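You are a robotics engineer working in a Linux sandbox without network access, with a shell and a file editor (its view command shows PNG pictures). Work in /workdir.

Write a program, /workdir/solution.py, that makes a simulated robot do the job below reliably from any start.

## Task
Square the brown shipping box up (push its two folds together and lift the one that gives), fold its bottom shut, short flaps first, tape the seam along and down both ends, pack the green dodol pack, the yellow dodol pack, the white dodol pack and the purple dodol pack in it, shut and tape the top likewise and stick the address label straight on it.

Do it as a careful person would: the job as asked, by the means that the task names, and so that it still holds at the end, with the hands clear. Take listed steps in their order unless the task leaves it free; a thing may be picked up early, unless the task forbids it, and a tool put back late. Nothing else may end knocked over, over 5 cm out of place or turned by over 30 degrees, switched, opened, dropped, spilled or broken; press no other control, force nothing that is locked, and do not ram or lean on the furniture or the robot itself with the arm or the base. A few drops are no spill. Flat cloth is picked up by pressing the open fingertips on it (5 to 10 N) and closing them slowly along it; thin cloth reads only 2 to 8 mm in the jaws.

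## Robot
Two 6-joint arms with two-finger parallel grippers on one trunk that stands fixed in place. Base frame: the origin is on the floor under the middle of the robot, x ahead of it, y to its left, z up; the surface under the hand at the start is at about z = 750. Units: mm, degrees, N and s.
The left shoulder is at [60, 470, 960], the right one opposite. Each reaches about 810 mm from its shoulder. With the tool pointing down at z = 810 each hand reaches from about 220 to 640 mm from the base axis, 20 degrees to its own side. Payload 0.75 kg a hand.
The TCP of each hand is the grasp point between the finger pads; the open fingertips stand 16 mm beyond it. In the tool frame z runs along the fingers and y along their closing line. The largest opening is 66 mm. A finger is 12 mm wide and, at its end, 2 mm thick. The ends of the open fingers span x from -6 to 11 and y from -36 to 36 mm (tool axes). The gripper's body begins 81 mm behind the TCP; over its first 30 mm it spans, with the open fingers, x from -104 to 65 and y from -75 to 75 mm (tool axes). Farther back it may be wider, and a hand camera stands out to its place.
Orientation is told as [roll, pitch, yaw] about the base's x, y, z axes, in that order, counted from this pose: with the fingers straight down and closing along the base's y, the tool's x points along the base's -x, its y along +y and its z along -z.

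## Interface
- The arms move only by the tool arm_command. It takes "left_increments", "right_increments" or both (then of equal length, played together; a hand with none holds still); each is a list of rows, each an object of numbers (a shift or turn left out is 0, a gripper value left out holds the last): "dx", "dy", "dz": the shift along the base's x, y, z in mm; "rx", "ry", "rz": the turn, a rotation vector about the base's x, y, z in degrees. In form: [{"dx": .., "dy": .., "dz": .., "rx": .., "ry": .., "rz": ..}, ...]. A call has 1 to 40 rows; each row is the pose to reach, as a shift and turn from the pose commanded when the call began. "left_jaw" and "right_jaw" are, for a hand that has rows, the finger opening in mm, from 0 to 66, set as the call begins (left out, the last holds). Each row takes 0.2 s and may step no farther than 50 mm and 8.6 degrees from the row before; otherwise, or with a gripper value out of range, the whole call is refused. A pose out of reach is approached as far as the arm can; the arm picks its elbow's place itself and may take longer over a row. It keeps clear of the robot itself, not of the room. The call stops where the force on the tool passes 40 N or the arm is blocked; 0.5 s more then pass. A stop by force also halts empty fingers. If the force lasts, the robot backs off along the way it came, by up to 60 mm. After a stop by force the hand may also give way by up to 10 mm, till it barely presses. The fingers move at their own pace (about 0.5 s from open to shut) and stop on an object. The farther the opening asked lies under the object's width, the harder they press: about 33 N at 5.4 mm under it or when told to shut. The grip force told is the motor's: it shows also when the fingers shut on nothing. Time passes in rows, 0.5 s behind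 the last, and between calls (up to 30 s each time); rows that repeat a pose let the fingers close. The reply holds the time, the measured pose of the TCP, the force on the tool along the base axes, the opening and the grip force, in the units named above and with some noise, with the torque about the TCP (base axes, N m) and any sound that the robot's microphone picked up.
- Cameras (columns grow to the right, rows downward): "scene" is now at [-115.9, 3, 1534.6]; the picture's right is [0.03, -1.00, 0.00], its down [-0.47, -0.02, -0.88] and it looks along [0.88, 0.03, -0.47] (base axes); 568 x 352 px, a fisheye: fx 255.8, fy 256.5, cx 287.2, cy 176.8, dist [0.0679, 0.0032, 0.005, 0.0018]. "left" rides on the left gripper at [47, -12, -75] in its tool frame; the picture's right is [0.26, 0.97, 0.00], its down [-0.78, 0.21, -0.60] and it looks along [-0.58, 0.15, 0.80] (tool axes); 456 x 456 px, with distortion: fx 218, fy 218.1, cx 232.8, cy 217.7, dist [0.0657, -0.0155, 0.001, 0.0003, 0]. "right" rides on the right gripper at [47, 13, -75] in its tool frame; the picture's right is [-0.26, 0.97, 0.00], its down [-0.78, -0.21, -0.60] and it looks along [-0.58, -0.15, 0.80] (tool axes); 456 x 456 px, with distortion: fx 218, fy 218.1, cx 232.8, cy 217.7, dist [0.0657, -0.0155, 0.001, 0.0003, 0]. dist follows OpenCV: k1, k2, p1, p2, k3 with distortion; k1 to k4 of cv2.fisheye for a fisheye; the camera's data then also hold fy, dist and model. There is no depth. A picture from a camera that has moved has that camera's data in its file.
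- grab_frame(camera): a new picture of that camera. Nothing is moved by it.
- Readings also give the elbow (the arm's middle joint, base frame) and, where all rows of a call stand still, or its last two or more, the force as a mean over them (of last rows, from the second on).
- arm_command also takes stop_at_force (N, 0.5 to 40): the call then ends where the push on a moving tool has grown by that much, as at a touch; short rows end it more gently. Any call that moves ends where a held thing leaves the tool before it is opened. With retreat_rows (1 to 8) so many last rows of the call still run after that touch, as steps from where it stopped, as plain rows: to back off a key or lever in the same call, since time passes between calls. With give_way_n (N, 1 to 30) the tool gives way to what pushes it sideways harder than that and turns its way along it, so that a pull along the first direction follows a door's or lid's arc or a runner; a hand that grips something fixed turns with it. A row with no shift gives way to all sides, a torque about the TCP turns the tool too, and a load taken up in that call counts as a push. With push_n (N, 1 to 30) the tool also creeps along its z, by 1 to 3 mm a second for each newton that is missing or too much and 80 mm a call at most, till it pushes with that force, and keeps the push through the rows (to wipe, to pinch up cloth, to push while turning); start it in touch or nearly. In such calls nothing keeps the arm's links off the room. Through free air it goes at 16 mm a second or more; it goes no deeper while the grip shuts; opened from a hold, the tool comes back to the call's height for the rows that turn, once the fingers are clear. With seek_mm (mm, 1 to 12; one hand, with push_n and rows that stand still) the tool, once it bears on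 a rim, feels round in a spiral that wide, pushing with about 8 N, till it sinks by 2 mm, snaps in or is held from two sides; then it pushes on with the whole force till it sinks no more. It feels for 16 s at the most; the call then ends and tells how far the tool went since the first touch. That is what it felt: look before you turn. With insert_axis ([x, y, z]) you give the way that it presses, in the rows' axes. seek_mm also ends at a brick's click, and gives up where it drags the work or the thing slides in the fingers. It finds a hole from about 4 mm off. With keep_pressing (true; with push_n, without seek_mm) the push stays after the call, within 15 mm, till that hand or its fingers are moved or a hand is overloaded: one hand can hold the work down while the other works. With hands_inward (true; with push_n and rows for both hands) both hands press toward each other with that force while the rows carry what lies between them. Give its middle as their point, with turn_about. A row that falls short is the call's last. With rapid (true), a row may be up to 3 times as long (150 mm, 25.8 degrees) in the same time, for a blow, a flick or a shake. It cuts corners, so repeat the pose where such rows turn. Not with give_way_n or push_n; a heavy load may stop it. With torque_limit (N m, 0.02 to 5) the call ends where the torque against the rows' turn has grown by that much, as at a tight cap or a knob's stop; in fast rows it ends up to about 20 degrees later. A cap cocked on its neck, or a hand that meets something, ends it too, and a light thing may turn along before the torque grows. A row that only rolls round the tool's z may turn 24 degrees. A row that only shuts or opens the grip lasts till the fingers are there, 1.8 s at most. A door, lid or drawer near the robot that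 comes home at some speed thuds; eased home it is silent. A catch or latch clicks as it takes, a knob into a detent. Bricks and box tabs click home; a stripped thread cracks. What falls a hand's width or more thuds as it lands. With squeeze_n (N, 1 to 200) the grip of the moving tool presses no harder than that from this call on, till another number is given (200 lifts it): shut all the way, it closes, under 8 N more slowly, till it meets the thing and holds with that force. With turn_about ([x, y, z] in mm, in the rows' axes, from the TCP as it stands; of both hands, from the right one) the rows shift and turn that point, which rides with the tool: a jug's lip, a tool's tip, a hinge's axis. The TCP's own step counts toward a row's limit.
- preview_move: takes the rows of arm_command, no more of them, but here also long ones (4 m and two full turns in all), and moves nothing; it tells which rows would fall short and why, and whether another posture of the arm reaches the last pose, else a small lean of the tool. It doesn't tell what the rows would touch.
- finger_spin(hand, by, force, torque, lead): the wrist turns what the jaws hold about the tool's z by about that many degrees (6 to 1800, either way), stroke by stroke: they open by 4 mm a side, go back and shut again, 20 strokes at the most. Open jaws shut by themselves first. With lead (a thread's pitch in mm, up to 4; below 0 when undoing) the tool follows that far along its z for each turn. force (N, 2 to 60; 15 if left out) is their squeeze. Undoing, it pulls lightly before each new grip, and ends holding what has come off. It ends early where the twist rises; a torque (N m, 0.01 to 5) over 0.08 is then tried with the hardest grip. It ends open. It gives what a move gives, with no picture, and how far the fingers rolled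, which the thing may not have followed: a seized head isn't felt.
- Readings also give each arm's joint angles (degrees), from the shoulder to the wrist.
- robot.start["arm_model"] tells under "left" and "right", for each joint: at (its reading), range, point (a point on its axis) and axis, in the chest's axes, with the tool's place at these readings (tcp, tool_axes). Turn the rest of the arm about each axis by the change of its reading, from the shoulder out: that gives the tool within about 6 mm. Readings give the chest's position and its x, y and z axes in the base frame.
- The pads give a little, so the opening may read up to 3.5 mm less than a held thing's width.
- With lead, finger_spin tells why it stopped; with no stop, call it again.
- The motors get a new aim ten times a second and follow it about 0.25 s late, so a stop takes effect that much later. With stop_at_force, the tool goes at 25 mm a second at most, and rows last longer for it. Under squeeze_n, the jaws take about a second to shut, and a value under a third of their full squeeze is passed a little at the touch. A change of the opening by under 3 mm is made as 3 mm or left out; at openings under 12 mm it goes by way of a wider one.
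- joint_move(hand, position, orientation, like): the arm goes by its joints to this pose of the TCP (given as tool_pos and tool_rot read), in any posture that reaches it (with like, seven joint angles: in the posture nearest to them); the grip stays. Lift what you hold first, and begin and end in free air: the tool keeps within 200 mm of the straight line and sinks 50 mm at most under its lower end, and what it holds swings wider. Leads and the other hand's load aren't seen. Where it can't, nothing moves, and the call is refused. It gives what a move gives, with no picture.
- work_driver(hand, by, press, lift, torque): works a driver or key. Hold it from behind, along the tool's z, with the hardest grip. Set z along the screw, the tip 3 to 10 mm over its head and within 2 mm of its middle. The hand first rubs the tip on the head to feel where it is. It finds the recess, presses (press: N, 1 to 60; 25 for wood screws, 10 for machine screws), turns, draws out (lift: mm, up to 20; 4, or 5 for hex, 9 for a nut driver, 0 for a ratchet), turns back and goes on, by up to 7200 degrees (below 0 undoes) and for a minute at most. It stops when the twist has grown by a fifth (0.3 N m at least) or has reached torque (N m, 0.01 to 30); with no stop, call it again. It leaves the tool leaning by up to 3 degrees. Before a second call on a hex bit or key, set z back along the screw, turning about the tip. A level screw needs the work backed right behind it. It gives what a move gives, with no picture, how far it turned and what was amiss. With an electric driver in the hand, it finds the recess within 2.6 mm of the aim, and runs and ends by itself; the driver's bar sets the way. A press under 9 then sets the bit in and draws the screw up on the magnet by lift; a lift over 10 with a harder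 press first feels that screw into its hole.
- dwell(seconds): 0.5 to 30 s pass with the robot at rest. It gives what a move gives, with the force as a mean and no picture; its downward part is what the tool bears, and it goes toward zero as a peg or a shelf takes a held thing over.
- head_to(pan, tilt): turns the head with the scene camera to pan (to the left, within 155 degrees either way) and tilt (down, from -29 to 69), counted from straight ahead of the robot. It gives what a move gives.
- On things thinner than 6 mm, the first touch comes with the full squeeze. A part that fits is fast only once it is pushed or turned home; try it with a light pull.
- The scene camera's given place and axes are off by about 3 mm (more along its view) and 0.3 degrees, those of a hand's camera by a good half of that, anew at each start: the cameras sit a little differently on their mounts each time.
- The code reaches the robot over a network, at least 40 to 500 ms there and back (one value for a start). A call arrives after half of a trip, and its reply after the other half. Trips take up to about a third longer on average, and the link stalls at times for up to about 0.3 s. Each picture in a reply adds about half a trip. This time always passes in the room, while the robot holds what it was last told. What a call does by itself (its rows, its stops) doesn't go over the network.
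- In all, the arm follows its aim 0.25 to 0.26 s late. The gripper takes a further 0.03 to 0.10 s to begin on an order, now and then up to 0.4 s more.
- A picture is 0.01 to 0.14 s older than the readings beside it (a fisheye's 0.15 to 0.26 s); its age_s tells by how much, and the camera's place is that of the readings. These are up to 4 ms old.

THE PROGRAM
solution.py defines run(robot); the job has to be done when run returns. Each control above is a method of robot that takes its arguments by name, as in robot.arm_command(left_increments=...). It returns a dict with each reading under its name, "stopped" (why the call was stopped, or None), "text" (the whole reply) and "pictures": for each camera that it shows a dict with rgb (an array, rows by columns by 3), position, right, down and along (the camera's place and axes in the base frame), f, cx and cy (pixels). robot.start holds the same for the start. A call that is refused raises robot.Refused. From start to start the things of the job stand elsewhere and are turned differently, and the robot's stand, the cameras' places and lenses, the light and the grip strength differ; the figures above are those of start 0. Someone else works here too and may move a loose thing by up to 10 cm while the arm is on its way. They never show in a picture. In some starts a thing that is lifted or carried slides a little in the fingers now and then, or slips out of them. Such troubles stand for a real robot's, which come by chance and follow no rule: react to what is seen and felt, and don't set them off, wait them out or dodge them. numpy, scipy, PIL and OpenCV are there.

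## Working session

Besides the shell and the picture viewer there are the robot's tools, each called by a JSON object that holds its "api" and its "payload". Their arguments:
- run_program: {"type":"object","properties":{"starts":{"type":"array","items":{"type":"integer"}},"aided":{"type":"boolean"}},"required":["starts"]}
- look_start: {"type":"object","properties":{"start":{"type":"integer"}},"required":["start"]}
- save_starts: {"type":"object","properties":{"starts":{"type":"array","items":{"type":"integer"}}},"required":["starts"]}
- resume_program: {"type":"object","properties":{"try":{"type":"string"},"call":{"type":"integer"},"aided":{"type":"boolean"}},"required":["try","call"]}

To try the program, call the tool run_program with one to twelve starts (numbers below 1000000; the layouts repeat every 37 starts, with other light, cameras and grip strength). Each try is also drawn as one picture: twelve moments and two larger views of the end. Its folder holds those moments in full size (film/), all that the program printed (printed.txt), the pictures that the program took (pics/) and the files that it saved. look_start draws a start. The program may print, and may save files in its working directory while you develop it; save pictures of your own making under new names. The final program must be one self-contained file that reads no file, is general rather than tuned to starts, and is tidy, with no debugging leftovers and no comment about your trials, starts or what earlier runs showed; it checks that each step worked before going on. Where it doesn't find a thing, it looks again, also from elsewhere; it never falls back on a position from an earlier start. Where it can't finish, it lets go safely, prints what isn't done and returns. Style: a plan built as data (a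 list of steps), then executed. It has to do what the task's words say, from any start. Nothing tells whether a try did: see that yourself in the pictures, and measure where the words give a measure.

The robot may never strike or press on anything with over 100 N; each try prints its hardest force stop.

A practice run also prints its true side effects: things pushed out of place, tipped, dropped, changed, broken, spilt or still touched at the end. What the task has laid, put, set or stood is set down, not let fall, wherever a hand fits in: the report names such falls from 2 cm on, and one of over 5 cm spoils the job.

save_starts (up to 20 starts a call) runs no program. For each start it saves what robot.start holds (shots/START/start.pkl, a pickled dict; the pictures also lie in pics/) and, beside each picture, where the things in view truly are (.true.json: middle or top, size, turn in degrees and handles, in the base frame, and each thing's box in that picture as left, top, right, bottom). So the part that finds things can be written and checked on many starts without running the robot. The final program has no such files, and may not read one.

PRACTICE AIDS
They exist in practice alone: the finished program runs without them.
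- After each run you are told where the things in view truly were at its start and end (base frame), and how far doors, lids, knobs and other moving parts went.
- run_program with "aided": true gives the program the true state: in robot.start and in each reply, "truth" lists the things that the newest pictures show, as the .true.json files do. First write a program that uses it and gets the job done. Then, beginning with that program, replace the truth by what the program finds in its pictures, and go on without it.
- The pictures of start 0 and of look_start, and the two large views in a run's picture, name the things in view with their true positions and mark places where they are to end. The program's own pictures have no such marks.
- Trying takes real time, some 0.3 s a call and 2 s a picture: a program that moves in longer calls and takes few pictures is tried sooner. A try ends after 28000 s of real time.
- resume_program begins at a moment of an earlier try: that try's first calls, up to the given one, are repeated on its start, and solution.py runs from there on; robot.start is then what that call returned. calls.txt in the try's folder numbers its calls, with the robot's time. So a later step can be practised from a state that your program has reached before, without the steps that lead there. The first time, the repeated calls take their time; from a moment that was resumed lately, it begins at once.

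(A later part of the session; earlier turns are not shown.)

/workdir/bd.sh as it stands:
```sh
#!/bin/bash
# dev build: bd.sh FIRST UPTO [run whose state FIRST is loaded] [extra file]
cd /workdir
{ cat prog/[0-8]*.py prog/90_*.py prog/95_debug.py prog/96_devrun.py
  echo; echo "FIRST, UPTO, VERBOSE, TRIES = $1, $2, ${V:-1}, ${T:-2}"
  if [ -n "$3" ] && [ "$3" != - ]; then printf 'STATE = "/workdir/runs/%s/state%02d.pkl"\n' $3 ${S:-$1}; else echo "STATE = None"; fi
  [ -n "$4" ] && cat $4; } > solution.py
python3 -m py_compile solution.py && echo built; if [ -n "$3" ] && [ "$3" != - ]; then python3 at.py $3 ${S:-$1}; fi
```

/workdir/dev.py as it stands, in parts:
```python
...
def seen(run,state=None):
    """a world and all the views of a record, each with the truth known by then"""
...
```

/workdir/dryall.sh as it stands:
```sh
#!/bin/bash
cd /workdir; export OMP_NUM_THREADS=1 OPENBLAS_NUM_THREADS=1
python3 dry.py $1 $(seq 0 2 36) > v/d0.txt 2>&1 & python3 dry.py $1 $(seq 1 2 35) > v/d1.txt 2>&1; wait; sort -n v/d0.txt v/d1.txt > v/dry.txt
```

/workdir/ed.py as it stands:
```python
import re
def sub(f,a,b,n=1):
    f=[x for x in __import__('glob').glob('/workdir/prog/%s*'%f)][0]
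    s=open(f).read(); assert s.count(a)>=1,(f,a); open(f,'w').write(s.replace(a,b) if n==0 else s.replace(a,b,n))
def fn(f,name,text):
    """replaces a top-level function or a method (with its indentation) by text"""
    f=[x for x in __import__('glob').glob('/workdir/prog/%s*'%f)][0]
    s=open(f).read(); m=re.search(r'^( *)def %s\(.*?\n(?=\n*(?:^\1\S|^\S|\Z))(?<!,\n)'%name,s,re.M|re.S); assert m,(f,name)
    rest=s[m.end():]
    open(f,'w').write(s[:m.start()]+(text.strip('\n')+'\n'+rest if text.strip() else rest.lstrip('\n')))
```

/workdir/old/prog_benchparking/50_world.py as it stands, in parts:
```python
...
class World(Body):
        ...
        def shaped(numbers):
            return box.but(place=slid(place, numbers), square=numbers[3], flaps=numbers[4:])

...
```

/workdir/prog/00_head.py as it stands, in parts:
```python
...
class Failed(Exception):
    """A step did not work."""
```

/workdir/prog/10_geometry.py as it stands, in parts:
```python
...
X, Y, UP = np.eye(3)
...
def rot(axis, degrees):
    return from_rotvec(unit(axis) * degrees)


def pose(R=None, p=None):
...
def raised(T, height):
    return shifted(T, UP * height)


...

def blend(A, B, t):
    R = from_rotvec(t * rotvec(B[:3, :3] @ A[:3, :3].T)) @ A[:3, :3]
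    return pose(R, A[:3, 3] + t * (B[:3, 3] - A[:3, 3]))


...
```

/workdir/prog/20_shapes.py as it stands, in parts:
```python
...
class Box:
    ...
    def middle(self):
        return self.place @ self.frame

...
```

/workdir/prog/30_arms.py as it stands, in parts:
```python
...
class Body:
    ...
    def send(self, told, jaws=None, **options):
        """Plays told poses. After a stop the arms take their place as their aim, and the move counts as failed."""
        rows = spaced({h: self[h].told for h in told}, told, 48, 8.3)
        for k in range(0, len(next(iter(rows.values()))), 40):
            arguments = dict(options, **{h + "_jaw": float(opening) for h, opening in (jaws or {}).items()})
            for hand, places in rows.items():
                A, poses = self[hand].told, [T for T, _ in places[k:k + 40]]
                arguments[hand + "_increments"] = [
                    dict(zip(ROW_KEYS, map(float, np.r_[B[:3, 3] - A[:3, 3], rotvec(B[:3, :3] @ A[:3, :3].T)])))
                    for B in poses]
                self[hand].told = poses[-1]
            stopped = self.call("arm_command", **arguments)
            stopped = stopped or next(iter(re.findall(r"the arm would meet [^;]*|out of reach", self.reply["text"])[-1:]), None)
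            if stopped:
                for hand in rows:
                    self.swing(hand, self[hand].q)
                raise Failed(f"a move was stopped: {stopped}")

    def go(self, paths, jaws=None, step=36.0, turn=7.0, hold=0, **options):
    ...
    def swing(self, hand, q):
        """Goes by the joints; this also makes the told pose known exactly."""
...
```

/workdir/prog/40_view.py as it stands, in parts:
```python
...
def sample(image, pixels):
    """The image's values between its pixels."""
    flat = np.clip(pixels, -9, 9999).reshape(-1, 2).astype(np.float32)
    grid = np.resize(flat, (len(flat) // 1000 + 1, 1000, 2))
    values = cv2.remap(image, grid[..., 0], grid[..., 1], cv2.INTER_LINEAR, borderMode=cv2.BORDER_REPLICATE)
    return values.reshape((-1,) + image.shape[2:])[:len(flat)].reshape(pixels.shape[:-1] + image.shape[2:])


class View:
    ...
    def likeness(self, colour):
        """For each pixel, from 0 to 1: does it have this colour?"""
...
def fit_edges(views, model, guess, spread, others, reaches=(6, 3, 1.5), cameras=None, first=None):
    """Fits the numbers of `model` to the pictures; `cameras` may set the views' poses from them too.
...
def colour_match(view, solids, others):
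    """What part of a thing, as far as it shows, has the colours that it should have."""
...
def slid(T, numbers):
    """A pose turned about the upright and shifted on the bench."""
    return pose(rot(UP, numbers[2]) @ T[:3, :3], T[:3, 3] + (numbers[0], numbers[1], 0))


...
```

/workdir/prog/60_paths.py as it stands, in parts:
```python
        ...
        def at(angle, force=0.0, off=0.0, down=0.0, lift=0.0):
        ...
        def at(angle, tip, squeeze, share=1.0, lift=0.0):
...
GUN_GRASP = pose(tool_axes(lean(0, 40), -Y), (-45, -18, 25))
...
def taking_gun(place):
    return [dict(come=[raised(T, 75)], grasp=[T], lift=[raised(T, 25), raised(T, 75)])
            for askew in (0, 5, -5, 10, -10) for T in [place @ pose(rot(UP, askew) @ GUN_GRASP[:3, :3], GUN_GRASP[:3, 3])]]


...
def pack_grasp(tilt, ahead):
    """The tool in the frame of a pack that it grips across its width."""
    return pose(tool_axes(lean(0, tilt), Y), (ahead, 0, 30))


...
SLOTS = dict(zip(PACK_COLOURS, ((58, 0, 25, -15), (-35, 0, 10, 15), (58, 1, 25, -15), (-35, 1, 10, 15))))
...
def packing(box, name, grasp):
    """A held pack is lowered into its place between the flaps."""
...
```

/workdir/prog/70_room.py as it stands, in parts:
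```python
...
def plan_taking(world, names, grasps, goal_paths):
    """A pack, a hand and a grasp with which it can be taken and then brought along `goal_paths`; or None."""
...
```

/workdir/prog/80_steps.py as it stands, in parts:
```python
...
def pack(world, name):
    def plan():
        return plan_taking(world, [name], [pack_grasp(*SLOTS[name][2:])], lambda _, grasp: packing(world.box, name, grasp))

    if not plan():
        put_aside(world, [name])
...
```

```bash
cd /workdir && cat prog/40_view.py; sed -n 1,78p prog/95_debug.py
```

```text
# ---------------------------------------------------------------- pictures

BENCH_RGB = vec(95, 135, 168)
# Hue, its tolerance, and the ranges of saturation and brightness, once the bench's blue is made BENCH_RGB.
COLOURS = {"bench": (-127, 35, (0.2, 9), (25, 999)), "card": (60, 28, (0.1, 0.85), (35, 999)),
           "tape": (58, 18, (0.3, 9), (20, 999)), "red": (26, 18, (0.35, 9), (25, 999)),
           "green": (148, 40, (0.25, 9), (25, 999)), "yellow": (86, 17, (0.26, 9), (45, 999)),
           "purple": (-56, 35, (0.25, 9), (25, 999)), "white": (0, 999, (-9, 0.26), (135, 999)),
           "slate": (0, 999, (-9, 0.27), (-99, 128)), "black": (0, 999, (-9, 0.3), (-99, 85)),
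           "deck": (0, 999, (-9, 0.27), (-99, 165))}


def between(values, low, high, soft):
    return np.clip(np.minimum(values - low, high - values) / soft + 0.5, 0, 1)


def sample(image, pixels):
    """The image's values between its pixels."""
    flat = np.clip(pixels, -9, 9999).reshape(-1, 2).astype(np.float32)
    grid = np.resize(flat, (len(flat) // 1000 + 1, 1000, 2))
    values = cv2.remap(image, grid[..., 0], grid[..., 1], cv2.INTER_LINEAR, borderMode=cv2.BORDER_REPLICATE)
    return values.reshape((-1,) + image.shape[2:])[:len(flat)].reshape(pixels.shape[:-1] + image.shape[2:])


class View:
    """A picture with the lens and the pose (camera to base) it was taken with."""

    def __init__(self, picture, gains=np.ones(3)):
        axes = np.column_stack([picture["right"], picture["down"], picture["along"]])
        self.T = pose(Rotation.from_matrix(axes).as_matrix(), picture["position"])
        self.f, self.c = vec(picture["f"], picture["fy"]), vec(picture["cx"], picture["cy"])
        self.dist, self.fisheye = np.asarray(picture["dist"], float), picture["model"] == "fisheye"
        rgb = cv2.GaussianBlur(np.asarray(picture["rgb"], np.float32), (0, 0), 0.6)
        blue = rgb[(rgb[..., 2] > 1.35 * rgb[..., 0]) & (rgb[..., 1] > 1.15 * rgb[..., 0]) & (rgb[..., 2] > 60)]
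        self.gains = BENCH_RGB / np.median(blue, 0) if len(blue) > 6000 else gains
        self.rgb = rgb * self.gains.astype(np.float32)
        # What is overexposed has no colour of its own.
        burnt = np.clip((rgb.min(-1, keepdims=True) - 215) / 30, 0, 1)
        r, g, b = np.moveaxis(self.rgb * (1 - burnt) + 255 * burnt, -1, 0)
        self.brightness = (r + g + b) / 3
        self.hue = np.degrees(np.arctan2((r + g) / 2 - b, r - g))
        self.saturation = np.hypot((r + g) / 2 - b, r - g) / (self.brightness + 15)
        self.hidden = np.zeros(r.shape, np.float32)
        self.maps = {}

    @property
    def eye(self):
        return self.T[:3, 3]

    def likeness(self, colour):
        """For each pixel, from 0 to 1: does it have this colour?"""
        if colour not in self.maps:
            hue, tolerance, saturation, brightness = COLOURS[colour]
            self.maps[colour] = (between(wrap(self.hue - hue), -tolerance, tolerance, 12)
                                 * between(self.saturation, *saturation, 0.12)
                                 * between(self.brightness, *brightness, 30))
        return self.maps[colour]

    def project(self, points):
        """Where points show; far outside the picture if they are behind the camera."""
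        x, y, z = np.moveaxis(apply(inv(self.T), points), -1, 0)
        k = self.dist
        if self.fisheye:
            r = np.hypot(x, y) + 1e-9
            t = np.arctan2(r, z)
            s = t * (1 + k[0] * t ** 2 + k[1] * t ** 4 + k[2] * t ** 6 + k[3] * t ** 8) / r
            u, v = x * s, y * s
        else:
            x, y = x / np.maximum(z, 1e-3), y / np.maximum(z, 1e-3)
            r2 = np.minimum(x * x + y * y, 3.0)
            s = 1 + k[0] * r2 + k[1] * r2 ** 2 + k[4] * r2 ** 3
            u = x * s + 2 * k[2] * x * y + k[3] * (r2 + 2 * x * x)
            v = y * s + k[2] * (r2 + 2 * y * y) + 2 * k[3] * x * y
        return np.stack([u, v], -1) * self.f + self.c

    def rays(self, pixels):
        """Unit directions, in the base frame, that these pixels look along."""
        K = np.array([[self.f[0], 0, self.c[0]], [0, self.f[1], self.c[1]], [0, 0, 1]])
        undistort = cv2.fisheye.undistortPoints if self.fisheye else cv2.undistortPoints
        xy = undistort(np.reshape(pixels, (-1, 1, 2)).astype(float), K, self.dist).reshape(-1, 2)
        d = np.c_[xy, np.ones(len(xy))] @ self.T[:3, :3].T
        return d / np.linalg.norm(d, axis=1, keepdims=True)

    def shows(self, pixels, border=3):
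        """Whether these pixels are in the picture and free of the robot."""
        size = np.array(self.hidden.shape[::-1])
        return ((pixels >= border) & (pixels < size - 1 - border)).all(-1) & (sample(self.hidden, pixels) < 0.5)

    def covered(self, solids):
        """A coarse mask of the part of the picture that these solids cover."""
        rows, columns = self.hidden.shape
        grid = np.stack(np.meshgrid(np.arange(1.5, columns, 4), np.arange(1.5, rows, 4)), -1)
        mask = np.isfinite(solids.hits(self.eye, self.rays(grid))).any(1).reshape(grid.shape[:2])
        return cv2.resize(mask.astype(np.float32), (columns, rows), interpolation=cv2.INTER_LINEAR)


def tape_shows(view, lid, points):
    """Whether, at all these points in the lid's frame, a strip stands out from the card on both sides of it."""
    across = np.add.outer((0, -40, 40), range(-6, 7, 2))[..., None] * Y
    pixels = view.project(apply(lid, points[:, None, None] + across))
    colours = np.ma.array(np.log(sample(view.rgb, pixels) + 5), mask=np.repeat(~view.shows(pixels)[..., None], 3, -1))
    strip, *flanks = np.moveaxis(np.ma.median(colours, axis=2), 1, 0)
    change = np.ma.array([strip - flank for flank in flanks])
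    contrast = ((change - 0.6 * change.mean(-1, keepdims=True)) ** 2).sum(-1).min(0) ** 0.5
    return bool((contrast.filled(0) > 0.065).all())


def share_of(view, colour, points):
    """What part of these points, as far as they show, has this colour."""
    pixels = view.project(points)
    shown = view.shows(pixels)
    return sample(view.likeness(colour), pixels)[shown].sum() / max(shown.sum(), len(points) / 4)


def camera_pose(arm, eye, target, roll):
    """The tool pose whose camera stands at `eye` and has `target` in the part of its picture free of the fingers."""
    z = unit(target - eye)
    y = unit(cross(z, cross(unit(target - arm.shoulder + 150 * UP), z) + 0.3 * cross(UP, z)))
    R = np.column_stack([cross(y, z), y, z]) @ rot(UP, roll) @ rot(X, -20)
    return pose(R, eye) @ inv(CAMERA_IN_TOOL[arm.hand])


# ---------------------------------------------------------------- finding known shapes in pictures

def search(view, solids, middle, radius, yaws, known, room):
    """Level poses near `middle` in which a thing explains the picture's colours, with their scores, the best first.

    `known` masks what other things cover.
    """
    points = solids.points(40)
    height, size = points[:, 2].mean(), np.linalg.norm(points - UP * points[:, 2].mean(), axis=1).max()
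    pitch, ground = max(2.5, size / 32, radius / 140), "deck" if middle[2] > DECK_Z - 1 else "bench"

    def grid(half):
        steps = np.arange(-math.ceil(half / pitch), math.ceil(half / pitch) + 1) * pitch
        return np.stack(np.meshgrid(middle[0] + steps, middle[1] + steps, middle[2] + height, indexing="ij"), -1)[:, :, 0]

    plane, patch = grid(radius + 1.5 * size), grid(1.5 * size)
    pixels = view.project(plane)
    free = view.shows(pixels) * (1 - sample(known, pixels))
    colours = [colour for colour in dict.fromkeys(solids.colours) if colour in COLOURS]
    maps = {c: ((sample(view.likeness(c), pixels) - 0.35) * free).astype(np.float32) for c in colours + [ground]}
    scores = []
    for yaw in yaws:
        depth = solids.at(level(*middle, yaw)).hits(view.eye, (patch - view.eye).reshape(-1, 3))
        seen = np.where(np.isfinite(depth.min(1)), np.array(solids.colours)[depth.argmin(1)], "")
        seen = seen.reshape(patch.shape[:2])
        inside = (seen != "").astype(np.float32)
        ring = cv2.dilate(inside, np.ones((7, 7))) - inside
        inside, ring = inside / inside.sum(), ring / ring.sum()
        scores.append(cv2.filter2D(maps[ground], -1, 0.4 * ring - inside) + sum(
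            cv2.filter2D(maps[c], -1, inside * (seen == c) - 0.6 * ring / len(colours)) for c in colours))
    score, turn = np.max(scores, 0), np.argmax(scores, 0)
    allowed = np.linalg.norm(plane[..., :2] - middle[:2], axis=-1) <= radius
    allowed[allowed] = np.abs(room.distance(plane[allowed] - height * UP)) < 12
    found = []
    while allowed.any() and len(found) < 5:
        best = np.unravel_index(np.argmax(np.where(allowed, score, -9)), score.shape)
        found.append((score[best], level(*plane[best][:2], middle[2], yaws[turn[best]])))
        allowed &= np.linalg.norm(plane - plane[best], axis=-1) > size
    return found


def edge_samples(solids, view):
    """Places along all edges, a few pixels apart: which solid, where on it, and the way the edge runs."""
    index, local, run = [], [], []
    for i, size in enumerate(solids.sizes):
        pitch = max(2.0, norm(solids.middles[i] - view.eye) / view.f[0] * (2.0 if view.fisheye else 6.0))
        lines = [(axis, np.insert(signs, axis, 0.0)) for axis in range(3)
                 for signs in itertools.product((-1.0, 1.0), repeat=2)]
        if solids.rounds[i]:
            eye = (view.eye - solids.middles[i]) @ solids.axes[i]
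            grazing = [atan(eye[1], eye[0]) + s * acos(size[0] / math.hypot(eye[0], eye[1])) for s in (-1, 1)]
            lines = [(2, vec(cos(a), sin(a), 0)) for a in grazing]
            a = np.linspace(0, 2 * math.pi, math.ceil(2 * math.pi * size[0] / pitch), endpoint=False)
            for end in (-1, 1):
                local.append(np.c_[np.cos(a), np.sin(a), np.full(len(a), end)])
                run.append(np.c_[-np.sin(a), np.cos(a), 0 * a])
        for axis, centre in lines:
            count = int(2 * size[axis] / pitch)
            local.append(centre + np.outer((np.arange(count) + 0.5) / max(count, 1) * 2 - 1, np.eye(3)[axis]))
            run.append(np.tile(np.eye(3)[axis], (count, 1)))
        index += [i] * (sum(map(len, local)) - len(index))
    return np.array(index), np.concatenate(local), np.einsum("nij,nj->ni", solids.axes[index], np.concatenate(run))


def outline(view, solids, others):
    """The edge samples at which the picture should change colour, their outward normals and both colours."""
    index, local, run = edge_samples(solids, view)
    points = solids.place(index, local)
    pixels = view.project(points)
    normals = (view.project(points + run) - pixels) @ ((0, -1), (1, 0))
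    normals /= np.linalg.norm(normals, axis=1, keepdims=True) + 1e-9
    keep = view.shows(pixels + 3 * normals) & view.shows(pixels - 3 * normals)
    index, local, points, pixels, normals = (a[keep] for a in (index, local, points, pixels, normals))
    if not len(index):
        return index, local, pixels, normals, index, index
    scene = solids + others
    names = np.array(scene.colours + ["other"])
    depth = scene.hits(view.eye, view.rays(pixels + normals * vec(-2.5, -0.2, 0, 0.2, 2.5)[:, None, None]))
    depth = np.c_[depth, np.full(len(depth), 1e6)].reshape(5, len(index), -1)
    first = names[depth.argmin(-1)]
    own = np.array(solids.colours)[index]
    keep = ((first[0] == first[1]) & (first[3] == first[4]) & ((first[1] == own) != (first[3] == own))
            & (depth[2].min(-1) > np.linalg.norm(points - view.eye, axis=1) - 3))
    flipped = first[3] == own
    normals[flipped] *= -1
    return tuple(a[keep] for a in (index, local, pixels, normals, own, np.where(flipped, first[1], first[3])))


def match_edges(view, pixels, normals, inner, outer, reach):
    """How far along each normal the expected change of colour lies, and how clear it is (0 where there is none)."""
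    steps = np.arange(-reach - 3, reach + 3.1, 0.5)
    lines = pixels[:, None] + normals[:, None] * steps[:, None]
    rgb = sample(view.rgb, lines)
    slope = np.linalg.norm(rgb[:, 2:] - rgb[:, :-2], axis=-1)[:, 4:-4]
    inside, outside = np.zeros(lines.shape[:2]), np.zeros(lines.shape[:2])
    for own, beyond in set(zip(inner, outer)):
        if own in COLOURS and beyond != "robot":
            rows = (inner == own) & (outer == beyond)
            inside[rows] = sample(view.likeness(own), lines[rows])
            outside[rows] = sample(view.likeness(beyond), lines[rows]) if beyond in COLOURS else 0.5 - inside[rows] / 2
            if beyond in ("bench", "deck"):
                inside[rows] = np.maximum(inside[rows], 0.4 - outside[rows])
    fit = (inside[:, :-12] + inside[:, 2:-10]) * (outside[:, 10:-2] + outside[:, 12:]) / 4 * view.shows(lines[:, 6:-6])
    before, at, after = slope[:, :-2], slope[:, 1:-1], slope[:, 2:]
    clarity = fit * (at >= before) * (at > after) * at / (at + 12) * (at > 5)
    rows, best = np.arange(len(pixels)), (clarity * (1 - 0.4 * np.abs(steps[6:-6]) / reach)).argmax(1)
    peak = (before - after)[rows, best] / np.minimum((before - 2 * at + after)[rows, best], -1e-6) / 4
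    return steps[6:-6][best] + np.clip(peak, -0.25, 0.25), clarity[rows, best]


def fit_edges(views, model, guess, spread, others, reaches=(6, 3, 1.5), cameras=None, first=None):
    """Fits the numbers of `model` to the pictures; `cameras` may set the views' poses from them too.

    Gives the numbers and, for each view, how many edge samples it should show and how many of them fit.
    """
    numbers, spread = np.array(guess if first is None else first, float), np.array(spread, float)

    def build(numbers):
        if cameras:
            cameras(numbers)
        return model(numbers)

    for reach in reaches:
        solids, matches = build(numbers), []
        for view in views:
            index, local, pixels, normals, inner, outer = outline(view, solids, others)
            shift, clarity = match_edges(view, pixels, normals, inner, outer, reach)
            telling = np.isin(inner, list(COLOURS)) & np.isin(outer, list(COLOURS))
            matches.append((view, index, local, pixels + normals * shift[:, None], normals, clarity, telling))

        def misses(numbers):
            solids = build(numbers)
            return [((view.project(solids.place(index, local)) - target) * normals).sum(1)
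                    for view, index, local, target, normals, _, _ in matches]

        clarity = np.concatenate([match[5] for match in matches])
        miss = np.concatenate(misses(numbers))
        slopes = np.array([np.concatenate(misses(numbers + 0.05 * e)) - miss for e in np.eye(len(numbers))]).T / 0.05
        change = np.zeros(len(numbers))
        for scale in np.geomspace(reach, max(0.4, reach / 4), 6):
            weights = 4 * clarity * (clarity > 0.08) / (1 + ((miss + slopes @ change) / scale) ** 2) ** 1.5
            change = -np.linalg.solve(slopes.T * weights @ slopes + np.diag(spread ** -2.0),
                                      slopes.T @ (weights * miss) + (numbers - guess) / spread ** 2)
        numbers = numbers + change
    return numbers, np.array([(match[6].sum(), ((np.abs(miss) < 1) & (match[5] > 0.08) & match[6]).sum())
                              for match, miss in zip(matches, misses(numbers))])


def colour_match(view, solids, others):
    """What part of a thing, as far as it shows, has the colours that it should have."""
    inside = np.array(list(itertools.product((-0.7, -0.25, 0.25, 0.7), repeat=3)))
    points = solids.place(np.arange(len(solids.sizes)).repeat(len(inside)), np.tile(inside, (len(solids.sizes), 1)))
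    pixels, first = view.project(points), (solids + others).hits(view.eye, points - view.eye).argmin(1)
    seen = np.array(solids.colours + [""] * len(others.colours))[first]
    shown = view.shows(pixels) & np.isin(seen, list(COLOURS))
    return sum(sample(view.likeness(c), pixels)[shown & (seen == c)].sum() for c in set(seen[shown])) / max(shown.sum(), 8)


def slid(T, numbers):
    """A pose turned about the upright and shifted on the bench."""
    return pose(rot(UP, numbers[2]) @ T[:3, :3], T[:3, 3] + (numbers[0], numbers[1], 0))


def locate(views, shaped, loose, area, yaws, things, room):
    """How well and where a thing shows in the first view, refined in all of them; a score of 0 if it does not show.

    `shaped` gives its solids from the changes of its creases, which are as uncertain as `loose` says.
    """
    view, solids, found = views[0], shaped(0 * loose), [(0.0, None, None)]
    known, rough = view.covered(things), []
    for score, T in search(view, solids, *area, yaws, known, room):
        if score > 0.2:
            rough += search(view, solids, T[:3, 3], 25, yaw_of(T) + np.arange(-12, 13, 3), known, room)[:1]
    for score, T in rough:
        stayed = norm(T[:3, 3] - area[0]) < 20
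        if score > (0.65 if len(loose) and not stayed else 0.33):
            spread = np.r_[10, 10, 10, loose]
            numbers, counts = fit_edges(views, lambda p: shaped(p[3:]).at(slid(T, p)), 0 * spread, spread, things + room,
                                        (6, 6, 4, 2, 1.5) if len(loose) else (4, 2, 1.5) if view.fisheye else (9, 4, 2))
            expected, fitting = counts.sum(0)
            T, change = slid(T, numbers), numbers[3:]
            needed = 0.4 if not len(loose) else 0.5 if stayed else 0.62
            if fitting >= max(12, needed * expected) and (stayed or colour_match(view, shaped(change).at(T), things) > 0.45):
                found.append((score + fitting / expected, T, change))
    return max(found, key=lambda option: option[0])



# ---------------------------------------------------------------- development only
import pickle, sys, time, traceback, os
np.set_printoptions(precision=1, suppress=True, linewidth=200)
TRUTH, RECORD, OFFLINE = {}, [], False


class Recorder:
    def __init__(self, robot):
        self.robot, self.Refused, self.start = robot, robot.Refused, robot.start
        if len(robot.start.get("pictures", {})) < 3:
            self.start = dict(robot.start, pictures=pickle.load(open("/workdir/shots/0/start.pkl", "rb"))["pictures"])
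            if "left_tool_pos" not in self.start: self.start = dict(robot.dwell(seconds=0.5), pictures=self.start["pictures"])
        self.note("start", {}, self.start)

    def note(self, name, arguments, reply):
        TRUTH.update({x["name"].replace("brown shipping box", "box"): dict(x, call=len(RECORD)) for x in reply.get("truth", [])})
        if OFFLINE: RECORD.append(None); return
        r = dict(reply)
        r["pictures"] = {c: dict(p, rgb=cv2.imencode(".png", np.asarray(p["rgb"]))[1]) for c, p in reply.get("pictures", {}).items()}
        RECORD.append(None)
        with open("record.pkl", "ab") as f: pickle.dump((name, {k: v for k, v in arguments.items() if "increments" not in k}, r), f)

    def __getattr__(self, name):
        def call(**arguments):
            try: reply = getattr(self.robot, name)(**arguments)
            except self.Refused as e:
                self.note(name, arguments, {"refused": str(e)}); raise
            self.note(name, arguments, reply)
            return reply
        return call


def true_place(name):
    x = TRUTH.get({"gun": "red tape gun", "feeder": "address label"}.get(name, name + " dodol pack"))
    if x is None: return None
    if name == "feeder": return level(*x["centre"][:2], 825, x["yaw"] + 90) @ inv(LABEL_ON_FEEDER)
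    return level(*x["centre"][:2], x["foot_top_z"][0], x["yaw"])


def true_box():
    """pose of the box's own frame (z toward its top), its square angle and flaps, from the newest truth"""
    parts = {k: x for k, x in TRUTH.items() if k == "box" or k.startswith("box ") and "now" in x}
    if not parts: return None
    newest = max(x["call"] for x in parts.values())
    square = 2
    walls = [(x["call"], 180 - x["now"] if "back" in k else x["now"]) for k, x in parts.items() if "wall" in k]
    if walls: square = max(walls)[1]
    flaps = np.zeros((2, 4)); M = box_solids(square, OPEN, OPEN).middles; P, Q = [], []
    for w, n in enumerate(("front", "right", "back", "left")):
        x = parts.get("box %s wall" % n if w else "box")
        if x and x["call"] == newest: P.append(M[w]); Q.append(x["centre"])
        for e, s in ((0, -1), (1, 1)):
            x = parts.get("box %s %s flap" % (n, ("bottom", "top")[e]))
            if x: flaps[e, w] = x["now"]
            if x and x["call"] == newest: P.append(M[w] + UP * s * HALF_HEIGHT[w]); Q.append(x["pivot"])
    P, Q = np.array(P), np.array(Q, float)
    if len(P) < 3 or np.linalg.svd(P - P.mean(0))[1][1] < 20: return None
    R = Rotation.align_vectors(Q - Q.mean(0), P - P.mean(0))[0].as_matrix()
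    return pose(R, Q.mean(0) - R @ P.mean(0)), square, flaps


def place_error(A, B, period=360):
    return "-" if B is None else "%.1f %.1f %.1f" % (*(A[:2, 3] - B[:2, 3]), wrap(yaw_of(A) - yaw_of(B), period))


def box_report(world):
    t = true_box(); B = world.box
    if B is None: return ""
    s = "box %s %.0f %.0f %.0f sq %.0f %s" % (B.stance[0], *B.place[:2, 3], yaw_of(B.place), B.square, B.flaps.round().astype(int))
    if t is None: return s
    T, square, flaps = t; D = inv(B.middle) @ T; own = T[:3, :3].T @ B.middle[:3, :3]
    end = int(own[2, 2] > 0); N = np.array([-Y, -X, Y, X]); order = [int(np.argmax(N @ own @ n)) for n in N]
    e = inv(B.place)[:3, :3] @ (B.middle[:3, 3] - T[:3, 3])
    return s + " TRUE sq %.0f %s err %.1f %.1f %.1f yaw %.1f tilt %.0f" % (square, flaps[end][order].round().astype(int), *e, wrap(yaw_of(B.middle) - yaw_of(T), 180), acos(abs(D[2, 2]))) + (" low %s" % flaps[1 - end].round().astype(int) if np.abs(flaps[1 - end] - 90 * (B.stance == "upright")).max() > 4 else "")
```

```bash
cd /workdir && cat > e3.py <<'E'
from ed import *
sub('30','''            stopped = stopped or next(iter(re.findall(r"the arm would meet [^;]*|out of reach", self.reply["text"])[-1:]), None)
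            if stopped:
                for hand in rows:
                    self.swing(hand, self[hand].q)
                raise Failed(f"a move was stopped: {stopped}")
''','''            short = re.findall(r"the arm would meet [^;]*|out of reach", self.reply["text"])
            if stopped or short:
                for hand in rows:
                    self.swing(hand, self[hand].q)
                raise Failed(f"a move was stopped: {stopped or short[-1]}")
''')
sub('40','''        return np.stack(np.meshgrid(middle[0] + steps, middle[1] + steps, middle[2] + height, indexing="ij"), -1)[:, :, 0]
''','''        return middle + np.stack(np.meshgrid(steps, steps, height, indexing="ij"), -1)[:, :, 0]
''')
sub('40','''    return sum(sample(view.likeness(c), pixels)[shown & (seen == c)].sum() for c in set(seen[shown])) / max(shown.sum(), 8)
''','''    matching = sum(sample(view.likeness(c), pixels)[shown & (seen == c)].sum() for c in set(seen[shown]))
    return matching / max(shown.sum(), 8)
''')
sub('40','''            numbers, counts = fit_edges(views, lambda p: shaped(p[3:]).at(slid(T, p)), 0 * spread, spread, things + room,
                                        (6, 6, 4, 2, 1.5) if len(loose) else (4, 2, 1.5) if view.fisheye else (9, 4, 2))
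            expected, fitting = counts.sum(0)
            T, change = slid(T, numbers), numbers[3:]
            needed = 0.4 if not len(loose) else 0.5 if stayed else 0.62
            if fitting >= max(12, needed * expected) and (stayed or colour_match(view, shaped(change).at(T), things) > 0.45):
                found.append((score + fitting / expected, T, change))
''','''            reaches = (6, 6, 4, 2, 1.5) if len(loose) else (4, 2, 1.5) if view.fisheye else (9, 4, 2)
            numbers, counts = fit_edges(views, lambda p: shaped(p[3:]).at(slid(T, p)), 0 * spread, spread,
                                        things + room, reaches)
            expected, fitting = counts.sum(0)
            T, change = slid(T, numbers), numbers[3:]
            needed = 0.4 if not len(loose) else 0.5 if stayed else 0.62
            if (fitting >= max(12, needed * expected)
                    and (stayed or colour_match(view, shaped(change).at(T), things) > 0.45)):
                found.append((score + fitting / expected, T, change))
''')
sub('60','''    return [dict(come=[raised(T, 75)], grasp=[T], lift=[raised(T, 25), raised(T, 75)])
            for askew in (0, 5, -5, 10, -10) for T in [place @ pose(rot(UP, askew) @ GUN_GRASP[:3, :3], GUN_GRASP[:3, 3])]]
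''','''    grasps = [place @ slid(GUN_GRASP, (0, 0, askew)) for askew in (0, 5, -5, 10, -10)]
    return [dict(come=[raised(T, 75)], grasp=[T], lift=[raised(T, 25), raised(T, 75)]) for T in grasps]
''')
sub('80','''        return plan_taking(world, [name], [pack_grasp(*SLOTS[name][2:])], lambda _, grasp: packing(world.box, name, grasp))
''','''        return plan_taking(world, [name], [pack_grasp(*SLOTS[name][2:])],
                           lambda _, grasp: packing(world.box, name, grasp))
''')
# slid belongs with the geometry
sub('40','''def slid(T, numbers):
    """A pose turned about the upright and shifted on the bench."""
    return pose(rot(UP, numbers[2]) @ T[:3, :3], T[:3, 3] + (numbers[0], numbers[1], 0))


''','')
sub('10','''def blend(A, B, t):''','''def slid(T, numbers):
    """A pose shifted on the bench and turned about the upright."""
    return pose(rot(UP, numbers[2]) @ T[:3, :3], T[:3, 3] + (numbers[0], numbers[1], 0))


def blend(A, B, t):''')
E
python3 e3.py; awk 'length>120 {print FILENAME": "FNR": "length}' prog/[0-8]*.py prog/90*.py; ./dryall.sh; grep -c . v/dry.txt; grep -E "FAIL|Error|Trace" v/dry.txt; V=0 T=6 ./bd.sh 0 16
```

```text
37
built
```

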